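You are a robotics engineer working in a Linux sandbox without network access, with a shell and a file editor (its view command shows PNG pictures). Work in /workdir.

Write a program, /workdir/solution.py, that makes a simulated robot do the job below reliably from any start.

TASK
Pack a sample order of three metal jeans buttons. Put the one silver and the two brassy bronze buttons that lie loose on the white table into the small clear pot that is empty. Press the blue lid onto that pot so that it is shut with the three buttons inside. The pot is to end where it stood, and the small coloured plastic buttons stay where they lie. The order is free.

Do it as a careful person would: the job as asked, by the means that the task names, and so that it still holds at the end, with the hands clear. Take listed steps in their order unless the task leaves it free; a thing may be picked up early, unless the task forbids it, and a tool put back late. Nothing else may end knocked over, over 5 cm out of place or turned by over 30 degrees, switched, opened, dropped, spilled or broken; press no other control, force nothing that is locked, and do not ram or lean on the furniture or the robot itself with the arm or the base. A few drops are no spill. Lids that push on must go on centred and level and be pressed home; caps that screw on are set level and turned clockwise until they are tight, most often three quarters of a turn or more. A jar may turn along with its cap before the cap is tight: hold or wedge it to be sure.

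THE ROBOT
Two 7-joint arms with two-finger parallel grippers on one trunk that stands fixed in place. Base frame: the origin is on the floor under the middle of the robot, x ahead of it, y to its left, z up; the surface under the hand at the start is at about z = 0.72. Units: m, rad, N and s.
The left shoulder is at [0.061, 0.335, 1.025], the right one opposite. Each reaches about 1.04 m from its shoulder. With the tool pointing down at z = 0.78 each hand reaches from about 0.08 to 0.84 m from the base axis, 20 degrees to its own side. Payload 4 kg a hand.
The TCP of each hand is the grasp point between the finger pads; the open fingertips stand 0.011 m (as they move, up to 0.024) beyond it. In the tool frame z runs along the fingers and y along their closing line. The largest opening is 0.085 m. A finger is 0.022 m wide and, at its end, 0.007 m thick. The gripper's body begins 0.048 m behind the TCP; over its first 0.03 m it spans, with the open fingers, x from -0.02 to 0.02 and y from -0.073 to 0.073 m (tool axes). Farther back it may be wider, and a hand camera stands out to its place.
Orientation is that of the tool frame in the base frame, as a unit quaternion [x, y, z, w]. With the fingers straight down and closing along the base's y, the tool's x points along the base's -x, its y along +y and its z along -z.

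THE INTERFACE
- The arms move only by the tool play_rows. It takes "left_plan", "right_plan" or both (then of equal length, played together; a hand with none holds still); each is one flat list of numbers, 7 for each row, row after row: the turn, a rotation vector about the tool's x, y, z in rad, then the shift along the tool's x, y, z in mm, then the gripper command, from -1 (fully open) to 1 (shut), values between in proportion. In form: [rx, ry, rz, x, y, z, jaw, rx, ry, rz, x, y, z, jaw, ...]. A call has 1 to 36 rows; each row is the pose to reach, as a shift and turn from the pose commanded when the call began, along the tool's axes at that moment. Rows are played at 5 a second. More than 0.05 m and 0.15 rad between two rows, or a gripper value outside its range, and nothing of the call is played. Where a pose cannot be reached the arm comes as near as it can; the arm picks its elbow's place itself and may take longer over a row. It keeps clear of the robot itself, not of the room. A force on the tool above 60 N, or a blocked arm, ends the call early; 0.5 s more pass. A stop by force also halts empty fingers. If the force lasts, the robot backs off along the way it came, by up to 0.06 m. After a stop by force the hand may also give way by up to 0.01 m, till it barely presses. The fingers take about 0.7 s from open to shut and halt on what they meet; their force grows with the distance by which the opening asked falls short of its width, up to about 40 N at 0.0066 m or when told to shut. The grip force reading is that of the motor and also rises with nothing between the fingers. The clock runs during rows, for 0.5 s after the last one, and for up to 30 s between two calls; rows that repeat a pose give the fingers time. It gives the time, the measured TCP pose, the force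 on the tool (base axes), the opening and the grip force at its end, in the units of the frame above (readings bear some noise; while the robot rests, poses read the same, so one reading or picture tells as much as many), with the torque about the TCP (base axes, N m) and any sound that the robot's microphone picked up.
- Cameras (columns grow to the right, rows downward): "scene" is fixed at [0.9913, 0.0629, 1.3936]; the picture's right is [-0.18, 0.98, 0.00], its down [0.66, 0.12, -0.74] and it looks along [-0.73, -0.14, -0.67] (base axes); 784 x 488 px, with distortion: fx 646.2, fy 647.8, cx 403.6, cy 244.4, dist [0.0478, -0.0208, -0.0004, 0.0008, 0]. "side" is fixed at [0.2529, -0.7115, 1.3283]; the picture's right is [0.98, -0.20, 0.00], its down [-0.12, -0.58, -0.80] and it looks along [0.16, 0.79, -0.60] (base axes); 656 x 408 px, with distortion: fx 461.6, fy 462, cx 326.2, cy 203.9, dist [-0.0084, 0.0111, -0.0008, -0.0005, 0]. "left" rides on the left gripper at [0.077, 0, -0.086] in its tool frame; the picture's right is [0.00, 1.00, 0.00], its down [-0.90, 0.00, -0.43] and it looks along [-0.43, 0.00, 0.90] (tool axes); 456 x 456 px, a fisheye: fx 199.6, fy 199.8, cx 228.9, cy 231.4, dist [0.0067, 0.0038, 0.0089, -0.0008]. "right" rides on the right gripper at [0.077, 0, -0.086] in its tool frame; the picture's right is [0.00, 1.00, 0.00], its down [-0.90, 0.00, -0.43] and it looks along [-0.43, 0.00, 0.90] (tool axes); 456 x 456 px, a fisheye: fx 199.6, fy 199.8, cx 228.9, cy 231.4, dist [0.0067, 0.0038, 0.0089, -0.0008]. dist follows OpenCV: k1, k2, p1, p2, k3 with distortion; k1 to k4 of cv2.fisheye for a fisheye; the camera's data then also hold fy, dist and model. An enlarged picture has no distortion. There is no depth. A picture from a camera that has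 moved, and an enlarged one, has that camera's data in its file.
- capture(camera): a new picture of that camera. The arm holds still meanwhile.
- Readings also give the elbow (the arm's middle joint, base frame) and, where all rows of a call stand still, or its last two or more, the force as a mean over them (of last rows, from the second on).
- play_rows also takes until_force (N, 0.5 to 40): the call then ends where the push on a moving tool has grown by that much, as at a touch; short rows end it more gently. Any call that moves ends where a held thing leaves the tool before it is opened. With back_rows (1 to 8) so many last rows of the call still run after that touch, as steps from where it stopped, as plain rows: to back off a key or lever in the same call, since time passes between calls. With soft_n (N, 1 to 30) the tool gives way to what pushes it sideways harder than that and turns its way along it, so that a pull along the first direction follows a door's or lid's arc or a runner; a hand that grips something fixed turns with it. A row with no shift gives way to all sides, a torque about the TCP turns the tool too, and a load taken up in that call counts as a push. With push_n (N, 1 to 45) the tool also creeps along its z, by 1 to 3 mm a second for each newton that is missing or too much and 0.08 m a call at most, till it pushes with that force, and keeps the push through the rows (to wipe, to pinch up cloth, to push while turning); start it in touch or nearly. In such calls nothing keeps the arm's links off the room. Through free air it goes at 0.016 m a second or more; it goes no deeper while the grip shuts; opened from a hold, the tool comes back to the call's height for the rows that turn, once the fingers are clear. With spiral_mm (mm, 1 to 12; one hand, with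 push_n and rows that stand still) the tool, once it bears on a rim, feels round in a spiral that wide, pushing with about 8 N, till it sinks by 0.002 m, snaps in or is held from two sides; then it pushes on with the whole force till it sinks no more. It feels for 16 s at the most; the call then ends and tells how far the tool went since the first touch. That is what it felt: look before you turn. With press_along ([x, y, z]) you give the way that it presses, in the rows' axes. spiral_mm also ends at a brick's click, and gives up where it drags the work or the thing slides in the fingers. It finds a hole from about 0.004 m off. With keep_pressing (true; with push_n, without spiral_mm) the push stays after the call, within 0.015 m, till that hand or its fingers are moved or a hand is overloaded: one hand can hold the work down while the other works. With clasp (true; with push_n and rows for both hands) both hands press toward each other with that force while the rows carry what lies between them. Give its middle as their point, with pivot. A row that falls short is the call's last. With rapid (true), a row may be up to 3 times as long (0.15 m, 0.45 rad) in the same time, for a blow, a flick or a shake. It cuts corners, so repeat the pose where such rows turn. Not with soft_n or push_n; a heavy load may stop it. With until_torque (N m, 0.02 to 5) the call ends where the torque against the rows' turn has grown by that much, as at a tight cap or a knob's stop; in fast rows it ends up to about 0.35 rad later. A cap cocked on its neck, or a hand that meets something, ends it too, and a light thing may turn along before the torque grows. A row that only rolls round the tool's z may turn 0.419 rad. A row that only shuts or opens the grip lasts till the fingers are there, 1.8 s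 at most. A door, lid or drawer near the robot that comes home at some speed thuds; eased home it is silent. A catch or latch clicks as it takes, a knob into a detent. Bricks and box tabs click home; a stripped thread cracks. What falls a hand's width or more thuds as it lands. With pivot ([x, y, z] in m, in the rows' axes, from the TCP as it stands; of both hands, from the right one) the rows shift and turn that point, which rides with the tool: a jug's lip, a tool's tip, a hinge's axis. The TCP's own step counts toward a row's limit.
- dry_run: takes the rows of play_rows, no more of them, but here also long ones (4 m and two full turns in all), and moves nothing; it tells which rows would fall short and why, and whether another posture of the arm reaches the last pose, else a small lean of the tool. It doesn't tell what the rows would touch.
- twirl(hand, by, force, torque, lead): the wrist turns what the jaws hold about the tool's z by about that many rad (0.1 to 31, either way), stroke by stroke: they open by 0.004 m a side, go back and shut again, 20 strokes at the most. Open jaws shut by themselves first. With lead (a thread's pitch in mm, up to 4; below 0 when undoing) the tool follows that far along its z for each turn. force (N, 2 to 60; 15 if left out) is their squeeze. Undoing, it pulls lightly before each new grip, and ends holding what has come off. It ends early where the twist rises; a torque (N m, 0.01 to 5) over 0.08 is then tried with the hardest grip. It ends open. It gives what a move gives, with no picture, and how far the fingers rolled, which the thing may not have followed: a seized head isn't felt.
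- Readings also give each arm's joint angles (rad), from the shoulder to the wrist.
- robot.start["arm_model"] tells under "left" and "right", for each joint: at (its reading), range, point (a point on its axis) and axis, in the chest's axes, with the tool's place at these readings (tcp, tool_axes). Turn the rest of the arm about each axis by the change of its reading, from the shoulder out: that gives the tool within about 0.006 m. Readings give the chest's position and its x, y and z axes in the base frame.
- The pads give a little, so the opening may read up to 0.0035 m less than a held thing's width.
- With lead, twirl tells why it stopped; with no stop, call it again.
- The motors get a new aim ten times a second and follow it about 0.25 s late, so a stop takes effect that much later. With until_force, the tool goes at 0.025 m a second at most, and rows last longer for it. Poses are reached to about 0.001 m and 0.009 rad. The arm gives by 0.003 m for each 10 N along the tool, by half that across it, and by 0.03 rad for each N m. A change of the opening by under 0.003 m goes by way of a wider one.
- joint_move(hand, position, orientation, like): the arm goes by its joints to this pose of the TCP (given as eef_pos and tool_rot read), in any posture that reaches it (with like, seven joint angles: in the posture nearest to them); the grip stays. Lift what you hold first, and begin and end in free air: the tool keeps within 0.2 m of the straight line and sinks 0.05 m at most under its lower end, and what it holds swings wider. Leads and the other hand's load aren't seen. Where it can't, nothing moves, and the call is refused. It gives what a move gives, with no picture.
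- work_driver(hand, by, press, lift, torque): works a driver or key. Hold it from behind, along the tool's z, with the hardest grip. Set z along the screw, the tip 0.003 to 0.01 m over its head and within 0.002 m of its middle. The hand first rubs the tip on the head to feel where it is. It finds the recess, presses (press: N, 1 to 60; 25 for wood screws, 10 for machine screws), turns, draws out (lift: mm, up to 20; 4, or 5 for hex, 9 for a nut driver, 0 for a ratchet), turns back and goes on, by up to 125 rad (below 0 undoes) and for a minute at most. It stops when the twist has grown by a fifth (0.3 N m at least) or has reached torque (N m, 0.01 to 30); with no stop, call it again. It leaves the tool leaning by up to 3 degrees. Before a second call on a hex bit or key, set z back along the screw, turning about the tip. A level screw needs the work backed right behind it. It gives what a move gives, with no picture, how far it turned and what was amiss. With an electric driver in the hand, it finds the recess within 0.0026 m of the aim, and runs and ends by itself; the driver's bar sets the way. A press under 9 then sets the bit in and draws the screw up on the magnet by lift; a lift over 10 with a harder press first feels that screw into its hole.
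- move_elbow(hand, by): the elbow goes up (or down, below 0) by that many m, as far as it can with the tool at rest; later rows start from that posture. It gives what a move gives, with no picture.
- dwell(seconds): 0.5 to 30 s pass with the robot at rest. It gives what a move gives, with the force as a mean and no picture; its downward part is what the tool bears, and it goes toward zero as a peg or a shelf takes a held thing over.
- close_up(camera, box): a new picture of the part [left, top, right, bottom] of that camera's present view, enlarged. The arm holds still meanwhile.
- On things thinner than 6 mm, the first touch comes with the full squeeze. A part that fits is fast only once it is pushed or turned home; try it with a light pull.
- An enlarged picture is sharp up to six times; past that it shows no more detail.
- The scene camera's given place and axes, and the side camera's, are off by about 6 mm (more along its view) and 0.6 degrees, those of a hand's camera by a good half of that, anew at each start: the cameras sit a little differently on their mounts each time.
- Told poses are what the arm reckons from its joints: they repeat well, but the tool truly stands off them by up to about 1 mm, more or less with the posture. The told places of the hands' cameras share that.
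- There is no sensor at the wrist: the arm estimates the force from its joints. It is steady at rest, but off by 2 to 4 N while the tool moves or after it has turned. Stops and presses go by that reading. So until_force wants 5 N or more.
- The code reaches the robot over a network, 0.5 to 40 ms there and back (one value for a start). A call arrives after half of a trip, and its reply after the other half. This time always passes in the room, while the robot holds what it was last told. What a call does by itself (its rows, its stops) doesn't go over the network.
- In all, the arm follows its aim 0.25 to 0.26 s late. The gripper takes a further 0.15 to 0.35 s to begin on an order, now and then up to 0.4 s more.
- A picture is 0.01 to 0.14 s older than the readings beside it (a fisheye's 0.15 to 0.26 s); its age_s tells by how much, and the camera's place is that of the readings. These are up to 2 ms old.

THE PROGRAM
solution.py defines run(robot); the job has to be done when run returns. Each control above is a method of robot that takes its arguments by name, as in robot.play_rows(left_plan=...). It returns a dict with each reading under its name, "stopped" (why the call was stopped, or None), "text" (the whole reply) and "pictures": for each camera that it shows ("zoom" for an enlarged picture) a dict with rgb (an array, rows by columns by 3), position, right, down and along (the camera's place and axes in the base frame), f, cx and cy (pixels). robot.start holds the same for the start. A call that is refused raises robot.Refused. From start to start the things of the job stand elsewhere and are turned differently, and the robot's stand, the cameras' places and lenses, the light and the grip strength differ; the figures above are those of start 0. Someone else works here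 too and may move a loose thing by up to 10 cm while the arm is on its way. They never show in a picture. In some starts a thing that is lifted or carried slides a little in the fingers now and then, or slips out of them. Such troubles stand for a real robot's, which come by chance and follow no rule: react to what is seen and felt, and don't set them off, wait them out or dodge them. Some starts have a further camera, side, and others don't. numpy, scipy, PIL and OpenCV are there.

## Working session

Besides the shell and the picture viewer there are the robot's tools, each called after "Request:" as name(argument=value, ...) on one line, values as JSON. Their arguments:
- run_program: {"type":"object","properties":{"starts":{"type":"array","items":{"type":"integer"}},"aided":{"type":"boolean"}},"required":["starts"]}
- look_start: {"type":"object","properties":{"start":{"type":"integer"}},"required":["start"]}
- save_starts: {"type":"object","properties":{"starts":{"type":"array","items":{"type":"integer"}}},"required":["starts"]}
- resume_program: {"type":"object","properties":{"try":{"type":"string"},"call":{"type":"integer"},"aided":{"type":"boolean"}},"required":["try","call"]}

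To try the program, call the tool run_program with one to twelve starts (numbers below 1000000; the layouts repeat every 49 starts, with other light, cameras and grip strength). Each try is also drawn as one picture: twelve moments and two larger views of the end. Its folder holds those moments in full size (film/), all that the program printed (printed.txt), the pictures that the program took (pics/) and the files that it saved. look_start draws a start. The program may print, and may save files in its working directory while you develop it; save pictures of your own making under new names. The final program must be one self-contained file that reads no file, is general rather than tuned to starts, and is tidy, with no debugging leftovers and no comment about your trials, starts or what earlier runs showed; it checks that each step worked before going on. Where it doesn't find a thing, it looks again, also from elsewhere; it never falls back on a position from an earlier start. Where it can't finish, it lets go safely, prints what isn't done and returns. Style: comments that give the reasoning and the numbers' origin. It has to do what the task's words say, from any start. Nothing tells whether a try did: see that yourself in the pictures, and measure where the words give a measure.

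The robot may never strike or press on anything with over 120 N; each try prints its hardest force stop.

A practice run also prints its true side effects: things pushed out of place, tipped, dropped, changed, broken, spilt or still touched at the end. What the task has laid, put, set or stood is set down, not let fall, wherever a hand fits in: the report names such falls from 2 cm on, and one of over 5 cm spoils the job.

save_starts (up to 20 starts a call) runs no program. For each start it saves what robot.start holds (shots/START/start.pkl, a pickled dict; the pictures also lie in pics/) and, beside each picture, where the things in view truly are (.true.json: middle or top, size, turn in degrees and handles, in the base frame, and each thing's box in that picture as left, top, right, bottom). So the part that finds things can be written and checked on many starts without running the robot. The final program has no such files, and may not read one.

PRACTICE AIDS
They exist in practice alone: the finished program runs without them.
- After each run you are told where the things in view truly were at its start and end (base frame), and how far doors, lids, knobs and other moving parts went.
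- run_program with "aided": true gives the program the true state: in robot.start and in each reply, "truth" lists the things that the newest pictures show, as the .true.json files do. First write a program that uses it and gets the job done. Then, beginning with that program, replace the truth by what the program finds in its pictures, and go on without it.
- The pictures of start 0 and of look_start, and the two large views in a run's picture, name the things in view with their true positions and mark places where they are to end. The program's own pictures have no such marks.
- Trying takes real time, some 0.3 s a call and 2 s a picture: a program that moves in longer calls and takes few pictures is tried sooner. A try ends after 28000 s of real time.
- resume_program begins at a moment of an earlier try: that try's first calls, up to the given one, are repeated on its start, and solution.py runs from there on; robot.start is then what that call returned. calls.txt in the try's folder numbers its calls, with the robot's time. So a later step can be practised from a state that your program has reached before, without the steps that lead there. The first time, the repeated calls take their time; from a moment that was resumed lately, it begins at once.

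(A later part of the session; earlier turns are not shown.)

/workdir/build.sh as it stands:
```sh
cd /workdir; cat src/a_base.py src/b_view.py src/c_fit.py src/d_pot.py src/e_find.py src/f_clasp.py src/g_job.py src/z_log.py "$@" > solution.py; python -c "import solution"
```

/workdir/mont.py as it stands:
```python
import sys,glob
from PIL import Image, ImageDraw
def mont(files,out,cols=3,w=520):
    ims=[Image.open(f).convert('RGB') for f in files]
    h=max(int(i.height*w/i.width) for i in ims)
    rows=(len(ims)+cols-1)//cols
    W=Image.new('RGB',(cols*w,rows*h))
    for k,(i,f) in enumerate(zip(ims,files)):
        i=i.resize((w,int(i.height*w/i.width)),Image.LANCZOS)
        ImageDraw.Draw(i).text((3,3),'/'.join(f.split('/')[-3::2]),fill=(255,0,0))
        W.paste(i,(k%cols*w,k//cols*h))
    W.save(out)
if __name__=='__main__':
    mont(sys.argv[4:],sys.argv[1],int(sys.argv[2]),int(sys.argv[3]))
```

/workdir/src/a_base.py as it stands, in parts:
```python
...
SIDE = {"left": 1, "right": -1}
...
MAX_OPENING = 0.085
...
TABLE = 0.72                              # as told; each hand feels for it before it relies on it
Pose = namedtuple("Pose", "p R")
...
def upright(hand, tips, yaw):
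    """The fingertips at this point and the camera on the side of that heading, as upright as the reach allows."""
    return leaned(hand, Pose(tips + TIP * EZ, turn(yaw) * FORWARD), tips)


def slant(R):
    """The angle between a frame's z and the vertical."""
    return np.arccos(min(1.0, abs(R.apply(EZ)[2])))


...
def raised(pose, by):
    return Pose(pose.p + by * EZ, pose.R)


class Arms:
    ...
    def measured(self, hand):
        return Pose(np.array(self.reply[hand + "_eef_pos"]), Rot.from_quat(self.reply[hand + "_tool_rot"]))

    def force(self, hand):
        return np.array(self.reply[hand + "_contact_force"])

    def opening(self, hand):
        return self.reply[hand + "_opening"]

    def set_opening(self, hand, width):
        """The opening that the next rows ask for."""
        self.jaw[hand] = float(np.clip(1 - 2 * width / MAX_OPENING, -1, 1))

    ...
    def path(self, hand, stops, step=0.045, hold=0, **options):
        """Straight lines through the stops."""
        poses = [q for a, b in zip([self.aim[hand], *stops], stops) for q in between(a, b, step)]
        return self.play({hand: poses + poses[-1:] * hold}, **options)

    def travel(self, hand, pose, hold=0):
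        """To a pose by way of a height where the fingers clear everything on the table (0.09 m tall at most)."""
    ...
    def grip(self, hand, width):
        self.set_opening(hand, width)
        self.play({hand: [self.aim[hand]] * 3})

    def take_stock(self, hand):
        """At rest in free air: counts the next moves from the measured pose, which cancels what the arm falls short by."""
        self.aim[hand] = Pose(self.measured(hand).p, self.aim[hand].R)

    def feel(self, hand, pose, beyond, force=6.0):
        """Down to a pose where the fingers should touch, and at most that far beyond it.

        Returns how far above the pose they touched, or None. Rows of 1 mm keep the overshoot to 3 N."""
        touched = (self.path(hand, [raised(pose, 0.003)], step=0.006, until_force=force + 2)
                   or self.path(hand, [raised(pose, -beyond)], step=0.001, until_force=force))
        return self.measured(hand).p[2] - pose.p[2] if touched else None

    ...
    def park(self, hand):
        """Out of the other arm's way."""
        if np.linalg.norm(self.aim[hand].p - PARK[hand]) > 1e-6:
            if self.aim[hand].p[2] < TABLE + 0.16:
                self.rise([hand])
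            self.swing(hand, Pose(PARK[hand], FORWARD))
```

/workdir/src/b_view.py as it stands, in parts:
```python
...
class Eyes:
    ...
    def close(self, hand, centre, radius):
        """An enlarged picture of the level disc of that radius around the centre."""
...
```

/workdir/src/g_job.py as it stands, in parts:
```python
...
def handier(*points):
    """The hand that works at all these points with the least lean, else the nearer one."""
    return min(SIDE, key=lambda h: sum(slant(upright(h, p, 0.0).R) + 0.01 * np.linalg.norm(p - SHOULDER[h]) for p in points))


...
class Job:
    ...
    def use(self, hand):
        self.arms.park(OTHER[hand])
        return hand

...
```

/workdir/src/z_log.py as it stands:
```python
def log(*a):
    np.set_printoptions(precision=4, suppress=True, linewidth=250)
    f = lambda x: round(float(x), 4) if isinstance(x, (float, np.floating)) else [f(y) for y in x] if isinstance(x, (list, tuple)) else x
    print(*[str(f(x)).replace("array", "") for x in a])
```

Request:
run_program(starts=[5], aided=true)

```text
start 5: the program crashed; ended at 24 s after 9 calls; force stops 1, the hardest at 60 N; side effects: jeans button silver is still touched; picture: runs/017_start5/film.png
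truly, at the start (base frame, m): 20 mm jeans button middle [0.446, -0.117, 0.724], turned -73.0 degrees; stock pot middle [0.647, -0.119, 0.742], turned -78.0 degrees; 17 mm bronze jeans button middle [0.337, -0.195, 0.724], turned 155.0 degrees; 17 mm bronze jeans button middle [0.385, 0.043, 0.724], turned 128.0 degrees; pot lid middle [0.52, 0.15, 0.725], turned 90.0 degrees; packing slip middle [0.67, 0.145, 0.72], its own corners [[0.707, 0.093, 0.72], [0.707, 0.197, 0.72], [0.633, 0.197, 0.72], [0.633, 0.093, 0.72]], 100% lying open; marker cap middle [0.665, 0.06, 0.73], turned 80.0 degrees; 13 mm shank button middle [0.7, -0.21, 0.723], turned 140.0 degrees; marker pen middle [0.714, 0.053, 0.729], turned 80.0 degrees; folded cloth middle [0.587, -0.538, 0.722], its own corners [[0.712, -0.656, 0.721], [0.712, -0.413, 0.721], [0.646, -0.412, 0.722], [0.636, -0.664, 0.721]], 61% lying open; 14 mm shank button middle [0.79, -0.355, 0.723], turned 172.0 degrees; ink pad middle [0.8, 0.145, 0.728], turned 90.0 degrees; 20 mm bronze jeans button middle [0.787, -0.014, 0.727], turned -98.0 degrees; sorting pot middle [0.805, -0.025, 0.742], turned 84.0 degrees; 20 mm bronze jeans button middle [0.787, -0.036, 0.727], turned -150.0 degrees; 20 mm bronze jeans button middle [0.805, -0.025, 0.727], turned 104.0 degrees
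truly, at the end (base frame, m): 20 mm jeans button middle [0.449, -0.122, 0.724], turned -61.0 degrees; stock pot middle [0.647, -0.119, 0.742], turned -78.0 degrees; 17 mm bronze jeans button middle [0.337, -0.195, 0.724], turned 155.0 degrees; 17 mm bronze jeans button middle [0.385, 0.043, 0.724], turned 128.0 degrees; 13 mm shank button middle [0.7, -0.21, 0.723], turned 140.0 degrees; pot lid middle [0.52, 0.15, 0.725], turned 90.0 degrees; marker cap middle [0.665, 0.06, 0.73], turned 80.0 degrees; marker pen middle [0.714, 0.053, 0.729], turned 80.0 degrees; packing slip middle [0.67, 0.145, 0.72], its own corners [[0.707, 0.093, 0.72], [0.707, 0.197, 0.72], [0.633, 0.197, 0.72], [0.633, 0.093, 0.72]], 100% lying open; 20 mm bronze jeans button middle [0.787, -0.036, 0.727], turned -150.0 degrees; 20 mm bronze jeans button middle [0.787, -0.014, 0.727], turned -98.0 degrees; sorting pot middle [0.805, -0.025, 0.742], turned 84.0 degrees; 20 mm bronze jeans button middle [0.805, -0.025, 0.727], turned 104.0 degrees; 20 mm bronze jeans button middle [0.823, -0.014, 0.727], turned 12.0 degrees; 14 mm shank button middle [0.79, -0.355, 0.723], turned 172.0 degrees; digital scale middle [0.865, -0.2, 0.729], turned 86.0 degrees
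['17 mm bronze jeans button', '20 mm jeans button', 'big tub lid', 'folded cloth', 'pot lid', 'stock pot']
20 mm jeans button right [ 0.446 -0.117  0.72 ] [0.02, 0.019, 0.009]
Traceback (most recent call last):
  File "solution.py", line 1211, in run
    arms.grip(hand, 0.0)
    ~~~~~~~~~^^^^^^^^^^^
  File "solution.py", line 189, in grip
    self.play({hand: [self.aim[hand]] * 3})
    ~~~~~~~~~^^^^^^^^^^^^^^^^^^^^^^^^^^^^^^
  File "solution.py", line 158, in play
    raise Trouble(stopped or "a pose was out of reach")
<run_path>.Trouble: stopped in row 1 (right hand): the force on the tool passed its limit at 60 N (the readings are from after the stop); the commanded pose is now the measured one
```

```bash
cd /workdir && cat runs/017_start5/calls.txt | cut -c1-600; ls runs/017_start5/ runs/017_start5/film; grep -n "grip\|jaw" runs/016_start0/calls.txt | head -3 | cut -c1-400; ls runs/016_start0/pics | head -100 | tr '\n' ' '
```

```text
1 7.3 s joint_move
2 14.6 s joint_move
3 14.6 s capture
4 14.6 s dry_run
5 18.9 s play_rows
6 20.2 s play_rows
7 22.2 s play_rows
8 22.9 s play_rows
9 24.1 s play_rows
runs/017_start5/:
calls.txt
film
film.png
pics
printed.txt
solution.py

runs/017_start5/film:
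00_0s.png
01_0s.png
02_7s.png
03_7s.png
04_15s.png
05_15s.png
06_15s.png
07_15s.png
08_20s.png
09_20s.png
10_24s.png
11_24s.png
000_left.json 000_left.png 000_right.json 000_right.png 000_scene.json 000_scene.png 000_side.json 000_side.png 007_left.json 007_left.png 009_zoom.json 009_zoom.png 013_zoom.json 013_zoom.png 016_zoom.json 016_zoom.png 020_zoom.json 020_zoom.png 023_zoom.json 023_zoom.png 027_zoom.json 027_zoom.png 031_zoom.json 031_zoom.png 037_right.json 037_right.png 039_zoom.json 039_zoom.png 043_zoom.json 043_zoom.png 046_zoom.json 046_zoom.png 049_zoom.json 049_zoom.png 052_zoom.json 052_zoom.png 056_zoom.json 056_zoom.png 060_zoom.json 060_zoom.png 066_left.json 066_left.png 070_left.json 070_left.png 075_right.json 075_right.png 078_right.json 078_right.png 082_right.json 082_right.png 084_scene.json 084_scene.png 085_side.json 085_side.png 089_zoom.json 089_zoom.png 095_zoom.json 095_zoom.png 097_zoom.json 097_zoom.png 105_zoom.json 105_zoom.png 116_zoom.json 116_zoom.png 120_zoom.json 120_zoom.png 122_zoom.json 122_zoom.png 130_zoom.json 130_zoom.png 138_zoom.json 138_zoom.png 144_zoom.json 144_zoom.png 146_zoom.json 146_zoom.png 154_zoom.json 154_zoom.png 164_zoom.json 164_zoom.png 170_left.json 170_left.png 172_zoom.json 172_zoom.png 179_zoom.json 179_zoom.png 180_zoom.json 180_zoom.png 186_zoom.json 186_zoom.png 187_zoom.json 187_zoom.png 188_zoom.json 188_zoom.png 189_zoom.json 189_zoom.png 191_zoom.json 191_zoom.png 192_zoom.json 192_zoom.png 
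```

View /workdir/runs/017_start5/film.png

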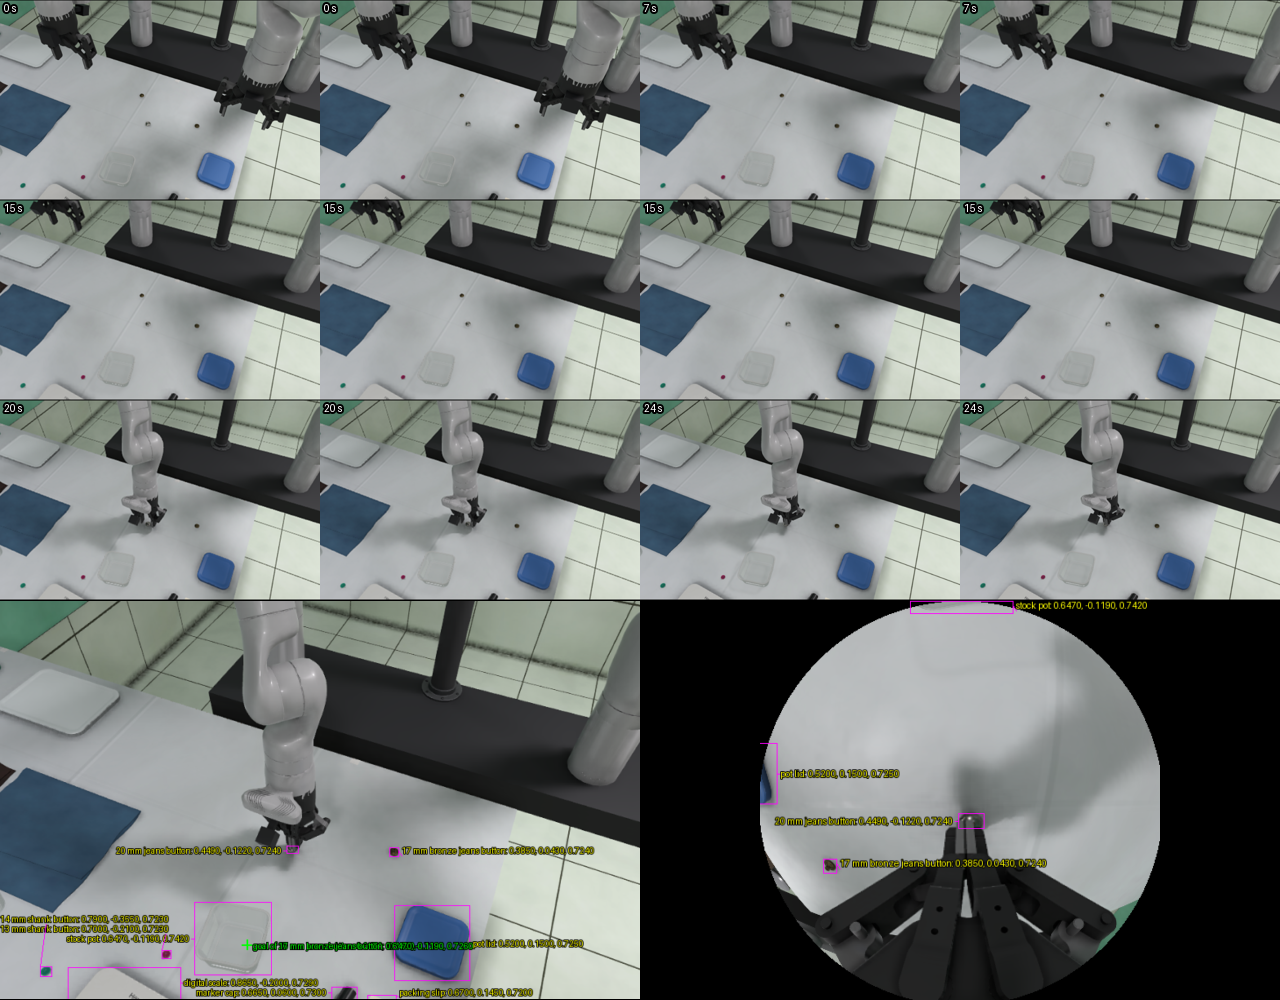

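```bash
cd /workdir && python mont.py v/a.png 3 400 runs/016_start0/pics/{095,097,120,122,144,146}_zoom.png
```

```text
(no output)
```

View /workdir/v/a.png

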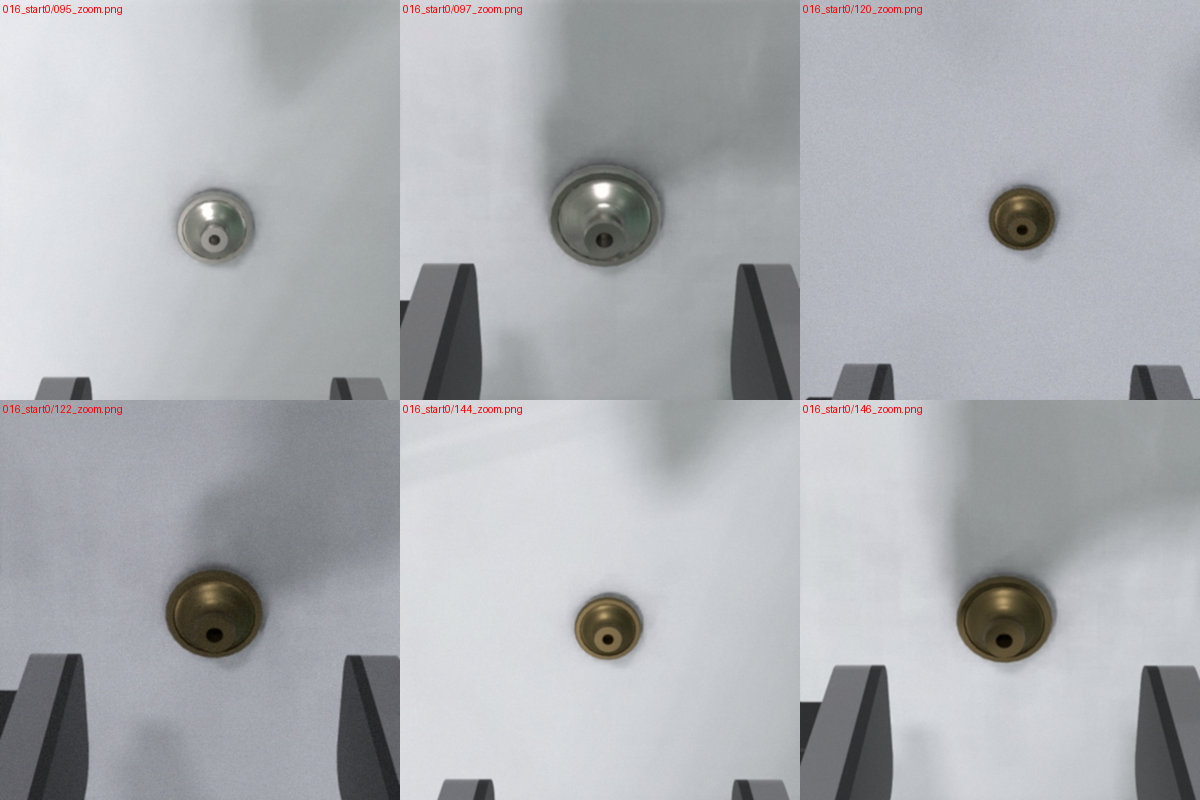

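```bash
cd /workdir && cat > x1.py <<'EOF'


def run(robot):
    job = Job(robot); arms = job.arms
    for hand in SIDE: arms.park(hand)
    def truth():
        return robot.capture(camera="scene")["truth"]
    T = truth()
    btn = [t for t in T if "jeans" in t["name"] and t["centre"][0] < 0.6]
    for t in btn[:2]:
        p = np.r_[t["centre"][:2], TABLE]; name = t["name"]
        hand = job.use(handier(p))
        D = 0.02 if name.startswith("20") else 0.017
        log(name, hand, p, t["size"])
        for dz, dy in [(0, 0), (0, 2), (0, -3), (-0.7, 0), (-0.7, 2), (-0.7, -3), (0.5, 0), (0.5, 2), (1, 0), (1, 2)]:
          try:
            arms.set_opening(hand, D + 0.012)
            pose = upright(hand, p + [0, dy / 1000, 0], 0.0)
            arms.travel(hand, raised(pose, 0.02), hold=1)
            arms.take_stock(hand)
            h = arms.feel(hand, raised(pose, -0.0006), 0.004)
            f0 = arms.force(hand)
            arms.path(hand, [raised(arms.aim[hand], dz / 1000)])
            f1 = arms.force(hand); d1 = arms.measured(hand).p - pose.p
            arms.grip(hand, D - 0.006)
            w, d, f, g = arms.opening(hand), arms.measured(hand).p - pose.p, arms.force(hand), arms.reply[hand + "_grip_force"]
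            arms.path(hand, [raised(pose, 0.004)], step=0.008)
            w2 = arms.opening(hand)
            arms.path(hand, [raised(pose, 0.0005)], step=0.008)
            log(dz, dy, "h", round(h * 1000, 1), "w", w, w2, g, (d1 * 1000).round(1)[2], (d * 1000).round(1), f0[2], f1[2], f[2])
          except Trouble as e:
            log(dz, dy, e)
          arms.grip(hand, D + 0.012)
          arms.path(hand, [raised(pose, 0.02)])
          near = min(truth(), key=lambda q: np.linalg.norm(np.array(q.get("centre", [9, 9, 9]))[:2] - p[:2]))
          if np.linalg.norm(np.array(near["centre"][:2]) - p[:2]) < 0.02: p = np.r_[near["centre"][:2], TABLE]
          else: p = np.r_[pose.p[:2], TABLE]
EOF
sh build.sh x1.py
```

```text
(no output)
```

Request:
run_program(starts=[5], aided=true)

```text
start 5: the program ran to its end; ended at 230 s after 203 calls; force stops 0; side effects: none; picture: runs/018_start5/film.png
truly, at the start (base frame, m): 20 mm jeans button middle [0.446, -0.117, 0.724], turned -73.0 degrees; stock pot middle [0.647, -0.119, 0.742], turned -78.0 degrees; 17 mm bronze jeans button middle [0.337, -0.195, 0.724], turned 155.0 degrees; 17 mm bronze jeans button middle [0.385, 0.043, 0.724], turned 128.0 degrees; pot lid middle [0.52, 0.15, 0.725], turned 90.0 degrees; packing slip middle [0.67, 0.145, 0.72], its own corners [[0.707, 0.093, 0.72], [0.707, 0.197, 0.72], [0.633, 0.197, 0.72], [0.633, 0.093, 0.72]], 100% lying open; marker cap middle [0.665, 0.06, 0.73], turned 80.0 degrees; 13 mm shank button middle [0.7, -0.21, 0.723], turned 140.0 degrees; marker pen middle [0.714, 0.053, 0.729], turned 80.0 degrees; folded cloth middle [0.587, -0.538, 0.722], its own corners [[0.712, -0.656, 0.721], [0.712, -0.413, 0.721], [0.646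, -0.412, 0.722], [0.636, -0.664, 0.721]], 61% lying open; 14 mm shank button middle [0.79, -0.355, 0.723], turned 172.0 degrees; ink pad middle [0.8, 0.145, 0.728], turned 90.0 degrees; 20 mm bronze jeans button middle [0.787, -0.014, 0.727], turned -98.0 degrees; sorting pot middle [0.805, -0.025, 0.742], turned 84.0 degrees; 20 mm bronze jeans button middle [0.787, -0.036, 0.727], turned -150.0 degrees; 20 mm bronze jeans button middle [0.805, -0.025, 0.727], turned 104.0 degrees
truly, at the end (base frame, m): 20 mm jeans button middle [0.443, -0.124, 0.724], turned -71.0 degrees; stock pot middle [0.647, -0.119, 0.742], turned -78.0 degrees; 17 mm bronze jeans button middle [0.335, -0.202, 0.724], turned 144.0 degrees; 17 mm bronze jeans button middle [0.385, 0.043, 0.724], turned 128.0 degrees; 13 mm shank button middle [0.7, -0.21, 0.723], turned 140.0 degrees; pot lid middle [0.52, 0.15, 0.725], turned 90.0 degrees; folded cloth middle [0.587, -0.538, 0.722], its own corners [[0.712, -0.656, 0.721], [0.712, -0.413, 0.721], [0.646, -0.412, 0.722], [0.636, -0.664, 0.721]], 61% lying open; marker cap middle [0.665, 0.06, 0.73], turned 80.0 degrees
20 mm jeans button right [ 0.446 -0.117  0.72 ] [0.02, 0.019, 0.009]
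0 0 h 0.3 w 0.0189 0.0189 20.6 -0.2 [ 0.5 -0.3  0.7] 1.0 0.8 4.1
0 2 h 0.2 w 0.0185 0.0185 24.1 -0.4 [ 0.4 -0.1  0.8] 0.1 -0.5 2.0
0 -3 h 0.4 w 0.0189 0.0189 23.7 -0.2 [ 0.6 -0.1  0.5] -0.2 -0.9 1.7
-0.7 0 h 0.3 w 0.0189 0.0189 24.4 -0.3 [0.5 1.9 0.7] -0.2 0.7 1.8
-0.7 2 h 0.3 w 0.0189 0.0189 22.1 -0.4 [0.1 0.5 0.5] 1.7 3.5 4.8
-0.7 -3 h 0.5 w 0.0185 0.0185 24.1 -0.1 [-0.4 -0.2  0.4] 0.4 2.6 4.8
0.5 0 h 0.3 w 0.0185 0.0185 20.6 -0.3 [0.2 0.3 0.7] 0.7 0.2 -1.6
0.5 2 h 0.3 w 0.0185 0.0185 21.2 -0.3 [ 0.  -0.2  0.6] -0.5 -0.6 2.6
1 0 h 0.3 w 0.0137 0.0137 1.0 0.7 [0.1 0.7 2.9] -0.9 -0.8 4.3
1 2 h 0.5 w 0.0137 0.0137 0.5 0.9 [-0.1  0.6  2.8] 0.3 -0.3 2.5
17 mm bronze jeans button right [ 0.337 -0.195  0.72 ] [0.017, 0.016, 0.008]
0 0 stopped in row 1 (right hand): the held thing left the tool; the commanded pose is now the measured one
0 2 stopped in row 1 (right hand): the held thing left the tool; the commanded pose is now the measured one
0 -3 h 0.6 w 0.0163 0.0163 22.4 0.0 [ 0.6 -0.4  0.7] 1.8 1.9 3.4
-0.7 0 h 0.7 w 0.0159 0.0163 21.9 0.0 [0.3 0.8 0.7] 2.0 3.2 6.1
-0.7 2 h 0.5 w 0.0159 0.0159 28.7 -0.1 [0.7 0.4 0.4] 1.4 3.3 4.3
-0.7 -3 h 0.6 w 0.0159 0.0159 21.2 0.0 [0.5 0.  0.8] -0.6 1.7 5.5
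0.5 0 h 0.4 w 0.0159 0.0159 21.8 -0.1 [-0.4  0.5  0.7] 0.8 0.7 -0.5
0.5 2 h 0.8 w 0.0159 0.0159 22.4 0.2 [ 0.7 -0.7  0.7] 2.6 2.7 1.6
1 0 h 0.6 w 0.0159 0.0159 24.3 1.0 [-0.3 -0.1  1. ] 1.8 2.6 2.4
1 2 h 0.4 w 0.0159 0.0159 24.0 0.9 [0.2 0.4 0.9] -1.2 -3.0 -2.2
```

```bash
cd /workdir && sed -n 100,140p runs/018_start5/calls.txt | tr '\n' ';'
```

```text
100 122.0 s play_rows;101 122.7 s play_rows;102 124.6 s play_rows;103 125.3 s play_rows;104 125.3 s capture;105 125.3 s dry_run;106 128.1 s play_rows;107 129.3 s play_rows;108 131.5 s play_rows;109 132.2 s play_rows;110 133.7 s play_rows;111 134.8 s play_rows;112 136.3 s play_rows;113 137.0 s play_rows;114 137.0 s capture;115 137.9 s play_rows;116 139.2 s play_rows;117 141.4 s play_rows;118 142.2 s play_rows;119 143.7 s play_rows;120 144.8 s play_rows;121 146.1 s play_rows;122 146.8 s play_rows;123 146.8 s capture;124 147.8 s play_rows;125 149.1 s play_rows;126 150.5 s play_rows;127 151.2 s play_rows;128 153.4 s play_rows;129 154.1 s play_rows;130 154.8 s play_rows;131 156.3 s play_rows;132 157.1 s play_rows;133 157.1 s capture;134 158.0 s play_rows;135 159.3 s play_rows;136 161.2 s play_rows;137 161.8 s play_rows;138 164.1 s play_rows;139 164.8 s play_rows;140 165.5 s play_rows;
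```

```bash
cd /workdir && cat > x1.py <<'EOF'


def run(robot):
    job = Job(robot); arms = job.arms
    for hand in SIDE: arms.park(hand)
    def truth():
        return robot.capture(camera="scene")["truth"]
    T = truth()
    btn = [t for t in T if "17" in t["name"] and t["centre"][0] < 0.6]
    for t in btn[:1]:
        p = np.r_[t["centre"][:2], TABLE]; name = t["name"]
        hand = job.use(handier(p))
        D = 0.02 if name.startswith("20") else 0.017
        log(name, hand, p, t["size"])
        for dz, dy in [(0, 0), (0, 2), (0, -3), (0, 0), (0, 2)]:
          try:
            arms.set_opening(hand, D + 0.012)
            pose = upright(hand, p + [0, dy / 1000, 0], 0.0)
            arms.travel(hand, raised(pose, 0.02), hold=1)
            arms.take_stock(hand)
            h = arms.feel(hand, raised(pose, -0.0006), 0.004)
            f0 = arms.force(hand)
            arms.path(hand, [raised(arms.aim[hand], dz / 1000)])
            f1 = arms.force(hand); d1 = arms.measured(hand).p - pose.p
            job.eyes.close(hand, p, 0.025)
            arms.grip(hand, D - 0.006)
            w, d, f, g = arms.opening(hand), arms.measured(hand).p - pose.p, arms.force(hand), arms.reply[hand + "_grip_force"]
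            log(dz, dy, "h", round(h * 1000, 1), "w", w, g, (d1 * 1000).round(1), (d * 1000).round(1), f0[2], f1[2], f[2], np.degrees(slant(pose.R)), arms.reply["clock"])
            job.eyes.close(hand, p, 0.025)
            arms.path(hand, [raised(pose, 0.004)], step=0.008)
            w2 = arms.opening(hand)
            arms.path(hand, [raised(pose, 0.0005)], step=0.008)
          except Trouble as e:
            log(dz, dy, e, arms.opening(hand))
          arms.grip(hand, D + 0.012)
          arms.path(hand, [raised(pose, 0.02)])
          near = min(truth(), key=lambda q: np.linalg.norm(np.array(q.get("centre", [9, 9, 9]))[:2] - p[:2]))
          if np.linalg.norm(np.array(near["centre"][:2]) - p[:2]) < 0.02: p = np.r_[near["centre"][:2], TABLE]
          else: p = np.r_[pose.p[:2], TABLE]
EOF
sh build.sh x1.py
```

```text
(no output)
```

Request:
run_program(starts=[5], aided=true)

```text
start 5: the program ran to its end; ended at 69 s after 63 calls; force stops 0; side effects: none; picture: runs/019_start5/film.png
truly, at the start (base frame, m): 20 mm jeans button middle [0.446, -0.117, 0.724], turned -73.0 degrees; stock pot middle [0.647, -0.119, 0.742], turned -78.0 degrees; 17 mm bronze jeans button middle [0.337, -0.195, 0.724], turned 155.0 degrees; 17 mm bronze jeans button middle [0.385, 0.043, 0.724], turned 128.0 degrees; pot lid middle [0.52, 0.15, 0.725], turned 90.0 degrees; packing slip middle [0.67, 0.145, 0.72], its own corners [[0.707, 0.093, 0.72], [0.707, 0.197, 0.72], [0.633, 0.197, 0.72], [0.633, 0.093, 0.72]], 100% lying open; marker cap middle [0.665, 0.06, 0.73], turned 80.0 degrees; 13 mm shank button middle [0.7, -0.21, 0.723], turned 140.0 degrees; marker pen middle [0.714, 0.053, 0.729], turned 80.0 degrees; folded cloth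 middle [0.587, -0.538, 0.722], its own corners [[0.712, -0.656, 0.721], [0.712, -0.413, 0.721], [0.646, -0.412, 0.722], [0.636, -0.664, 0.721]], 61% lying open; 14 mm shank button middle [0.79, -0.355, 0.723], turned 172.0 degrees; ink pad middle [0.8, 0.145, 0.728], turned 90.0 degrees; 20 mm bronze jeans button middle [0.787, -0.014, 0.727], turned -98.0 degrees; sorting pot middle [0.805, -0.025, 0.742], turned 84.0 degrees; 20 mm bronze jeans button middle [0.787, -0.036, 0.727], turned -150.0 degrees; 20 mm bronze jeans button middle [0.805, -0.025, 0.727], turned 104.0 degrees
truly, at the end (base frame, m): 20 mm jeans button middle [0.446, -0.117, 0.724], turned -73.0 degrees; stock pot middle [0.647, -0.119, 0.742], turned -78.0 degrees; 17 mm bronze jeans button middle [0.336, -0.198, 0.724], turned 145.0 degrees; 17 mm bronze jeans button middle [0.385, 0.043, 0.724], turned 128.0 degrees; 13 mm shank button middle [0.7, -0.21, 0.723], turned 140.0 degrees; pot lid middle [0.52, 0.15, 0.725], turned 90.0 degrees; marker cap middle [0.665, 0.06, 0.73], turned 80.0 degrees; folded cloth middle [0.587, -0.538, 0.722], its own corners [[0.712, -0.656, 0.721], [0.712, -0.413, 0.721], [0.646, -0.412, 0.722], [0.636, -0.664, 0.721]], 61% lying open
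17 mm bronze jeans button right [ 0.337 -0.195  0.72 ] [0.017, 0.016, 0.008]
0 0 h 0.4 w 0.0137 10.4 [ 0.7  0.7 -0.2] [0.7 0.5 3.1] -1.3 -1.3 6.8 0.0 25.1
0 0 stopped in row 1 (right hand): the held thing left the tool; the commanded pose is now the measured one 0.01
0 2 h 0.3 w 0.0078 2.1 [ 0.3  0.  -0.3] [ 0.6 -0.1  3.6] 0.7 -0.1 9.7 0.0 34.6
0 2 stopped in row 1 (right hand): the held thing left the tool; the commanded pose is now the measured one 0.007
0 -3 h 0.6 w 0.0163 24.1 [ 0.1 -0.7  0. ] [ 0.2 -1.   0.8] 1.5 1.5 2.9 0.0 44.3
0 0 h 0.4 w 0.0163 21.9 [ 0.4  0.  -0.2] [0.1 0.  0.8] 3.9 3.6 5.9 0.0 54.7
0 2 h 0.8 w 0.0163 22.4 [-0.5 -0.4  0.2] [-0.2 -0.1  0.6] 0.4 0.1 4.7 0.0 65.3
```

```bash
cd /workdir && python mont.py v/a.png 4 320 $(ls runs/019_start5/pics/*zoom.png | head -8)
```

```text
(no output)
```

View /workdir/v/a.png

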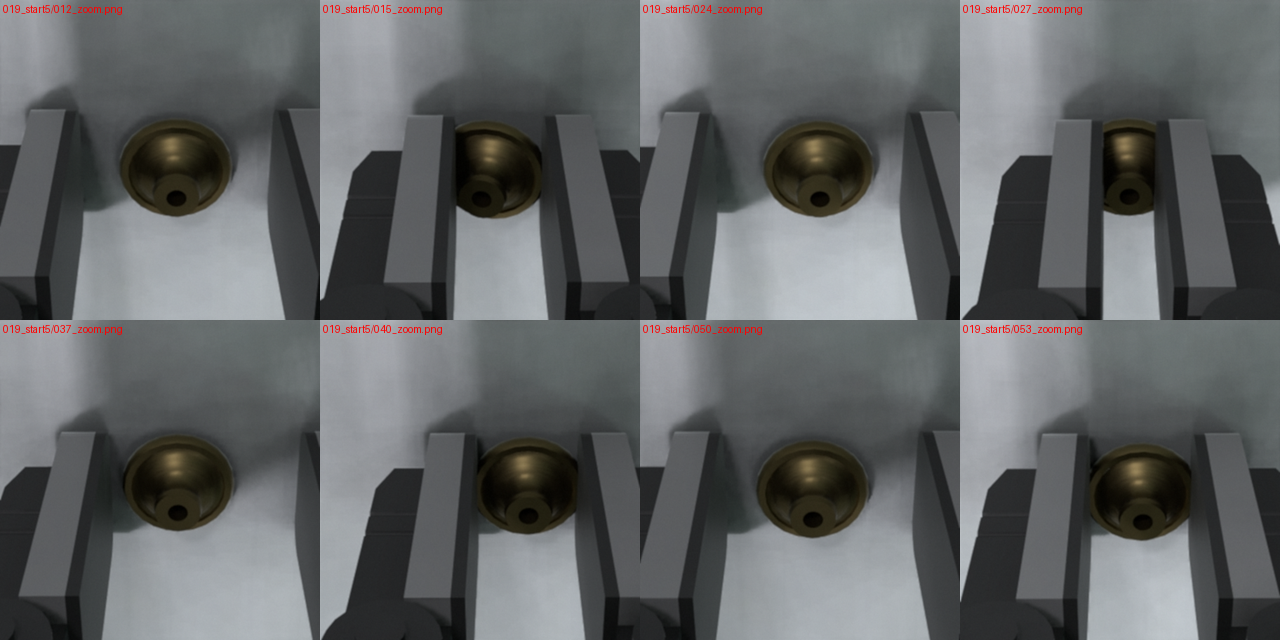

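```bash
cd /workdir && cat > x1.py <<'EOF'


def run(robot):
    job = Job(robot); arms = job.arms
    for hand in SIDE: arms.park(hand)
    def truth():
        return robot.capture(camera="scene")["truth"]
    T = truth()
    btn = [t for t in T if "17" in t["name"] and t["centre"][0] < 0.6][:1] + [t for t in T if t["name"] == "20 mm jeans button"]
    rng = np.random.default_rng(0)
    for t in btn:
        p = np.r_[t["centre"][:2], TABLE]; name = t["name"]
        hand = job.use(handier(p))
        D = 0.02 if name.startswith("20") else 0.017
        log(name, hand, p, t["size"])
        res = {}
        for k in range(6):
         for var in ["press", "slow", "shank"]:
          try:
            arms.set_opening(hand, D + 0.012)
            pose = upright(hand, p + [*rng.uniform(-0.001, 0.001, 2), 0], 0.0 if k == 0 else rng.uniform(-0.5, 0.5))
            arms.travel(hand, raised(pose, 0.012), hold=1)
            arms.take_stock(hand)
            h = arms.feel(hand, raised(pose, -0.0006), 0.004)
            z = arms.aim[hand]
            if var == "press":
                arms.path(hand, [raised(z, -0.001)])
                arms.grip(hand, D - 0.004)
            elif var == "slow":
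                rows = []
                ws = np.r_[np.linspace(D + 0.008, D - 0.004, 7), [D - 0.004] * 2]
                for i, w in enumerate(ws):
                    rows += [0, 0, 0, 0, 0, 0.1 * (i + 1), float(1 - 2 * w / MAX_OPENING)]
                arms.reply = robot.play_rows(**{hand + "_plan": rows})
                arms.aim[hand] = raised(z, -0.0009); arms.set_opening(hand, D - 0.004)
            else:
                arms.path(hand, [raised(z, 0.0055)])
                arms.grip(hand, 0.002)
            w, d, f, g = arms.opening(hand), arms.measured(hand).p - pose.p, arms.force(hand), arms.reply[hand + "_grip_force"]
            out = f"{w*1000:.1f}/{g:.0f}/{d[2]*1000:.1f}"
            z = arms.aim[hand]
            arms.path(hand, [raised(z, 0.008), Pose(z.p + [0.04, 0, 0.008], z.R), raised(z, 0.008), raised(z, 0.001)], step=0.03)
            out += f">{arms.opening(hand)*1000:.1f}"
          except Trouble as e:
            out += " LOST" if "left" in str(e) else str(e)
          res.setdefault(var, []).append(out)
          arms.grip(hand, D + 0.012)
          arms.path(hand, [raised(pose, 0.02)])
          near = min(truth(), key=lambda q: np.linalg.norm(np.array(q.get("centre", [9, 9, 9]))[:2] - p[:2]))
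          if np.linalg.norm(np.array(near["centre"][:2]) - p[:2]) < 0.05: p = np.r_[near["centre"][:2], TABLE]
          else: p = np.r_[pose.p[:2], TABLE]
        for v in res: log(v, *res[v])
EOF
sh build.sh x1.py
```

```text
(no output)
```

Request:
run_program(starts=[5], aided=true)

```text
start 5: the program ran to its end; ended at 438 s after 334 calls; force stops 0; side effects: none; picture: runs/020_start5/film.png
truly, at the start (base frame, m): 20 mm jeans button middle [0.446, -0.117, 0.724], turned -73.0 degrees; stock pot middle [0.647, -0.119, 0.742], turned -78.0 degrees; 17 mm bronze jeans button middle [0.337, -0.195, 0.724], turned 155.0 degrees; 17 mm bronze jeans button middle [0.385, 0.043, 0.724], turned 128.0 degrees; pot lid middle [0.52, 0.15, 0.725], turned 90.0 degrees; packing slip middle [0.67, 0.145, 0.72], its own corners [[0.707, 0.093, 0.72], [0.707, 0.197, 0.72], [0.633, 0.197, 0.72], [0.633, 0.093, 0.72]], 100% lying open; marker cap middle [0.665, 0.06, 0.73], turned 80.0 degrees; 13 mm shank button middle [0.7, -0.21, 0.723], turned 140.0 degrees; marker pen middle [0.714, 0.053, 0.729], turned 80.0 degrees; folded cloth middle [0.587, -0.538, 0.722], its own corners [[0.712, -0.656, 0.721], [0.712, -0.413, 0.721], [0.646, -0.412, 0.722], [0.636, -0.664, 0.721]], 61% lying open; 14 mm shank button middle [0.79, -0.355, 0.723], turned 172.0 degrees; ink pad middle [0.8, 0.145, 0.728], turned 90.0 degrees; 20 mm bronze jeans button middle [0.787, -0.014, 0.727], turned -98.0 degrees; sorting pot middle [0.805, -0.025, 0.742], turned 84.0 degrees; 20 mm bronze jeans button middle [0.787, -0.036, 0.727], turned -150.0 degrees; 20 mm bronze jeans button middle [0.805, -0.025, 0.727], turned 104.0 degrees
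truly, at the end (base frame, m): 20 mm jeans button middle [0.41, -0.151, 0.724], turned -33.0 degrees; stock pot middle [0.647, -0.119, 0.742], turned -78.0 degrees; 17 mm bronze jeans button middle [0.324, -0.216, 0.724], turned 134.0 degrees; 17 mm bronze jeans button middle [0.385, 0.043, 0.724], turned 128.0 degrees; 13 mm shank button middle [0.7, -0.21, 0.723], turned 140.0 degrees; pot lid middle [0.52, 0.15, 0.725], turned 90.0 degrees; marker cap middle [0.665, 0.06, 0.73], turned 80.0 degrees; marker pen middle [0.714, 0.053, 0.729], turned 80.0 degrees; 20 mm bronze jeans button middle [0.787, -0.036, 0.727], turned -150.0 degrees; packing slip middle [0.67, 0.145, 0.72], its own corners [[0.707, 0.093, 0.72], [0.707, 0.197, 0.72], [0.633, 0.197, 0.72], [0.633, 0.093, 0.72]], 100% lying open; 20 mm bronze jeans button middle [0.787, -0.014, 0.727], turned -98.0 degrees; sorting pot middle [0.805, -0.025, 0.742], turned 84.0 degrees; 20 mm bronze jeans button middle [0.805, -0.025, 0.727], turned 104.0 degrees; folded cloth middle [0.587, -0.538, 0.722], its own corners [[0.712, -0.656, 0.721], [0.712, -0.413, 0.721], [0.646, -0.412, 0.722], [0.636, -0.664, 0.721]], 61% lying open; 14 mm shank button middle [0.79, -0.355, 0.723], turned 172.0 degrees; 20 mm bronze jeans button middle [0.823, -0.014, 0.727], turned 12.0 degrees
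17 mm bronze jeans button right [ 0.337 -0.195  0.72 ] [0.017, 0.016, 0.008]
press 16.6/16/0.5 LOST 16.3/18/0.6>16.3 5.9/11/3.7 LOST 12.9/6/3.1 LOST 16.3/17/0.4>16.3 16.6/15/0.5 LOST
slow 16.3/14/1.0>16.3 15.9/17/0.5>15.9 13.3/0/2.7>13.3 12.9/0/2.9>12.9 16.3/17/0.5>16.3 12.9/0/3.9>12.9
shank 6.3/36/5.7>6.3 5.9/36/5.4>5.9 5.6/35/5.5>5.6 6.3/35/5.3>6.3 6.3/36/5.5>6.3 5.6/35/5.8>5.6
20 mm jeans button right [ 0.446 -0.117  0.72 ] [0.02, 0.019, 0.009]
press 18.9/13/0.5>18.9 18.9/12/0.5>18.9 19.2/12/0.7>18.9 14.4/0/2.8 LOST 19.6/16/0.4 LOST 5.9/35/5.2>5.9 LOST
slow 18.5/15/0.5>18.5 18.9/9/0.7>18.9 18.5/13/0.6>18.5 18.9/12/0.4>18.9 19.6/15/0.6 LOST 19.6/16/0.7 LOST
shank 5.9/35/4.8>5.9 5.9/35/5.1>5.9 5.9/35/5.1>5.9 5.9/36/5.1>5.9 5.9/35/5.2>5.9 6.7/36/4.7>6.7
```

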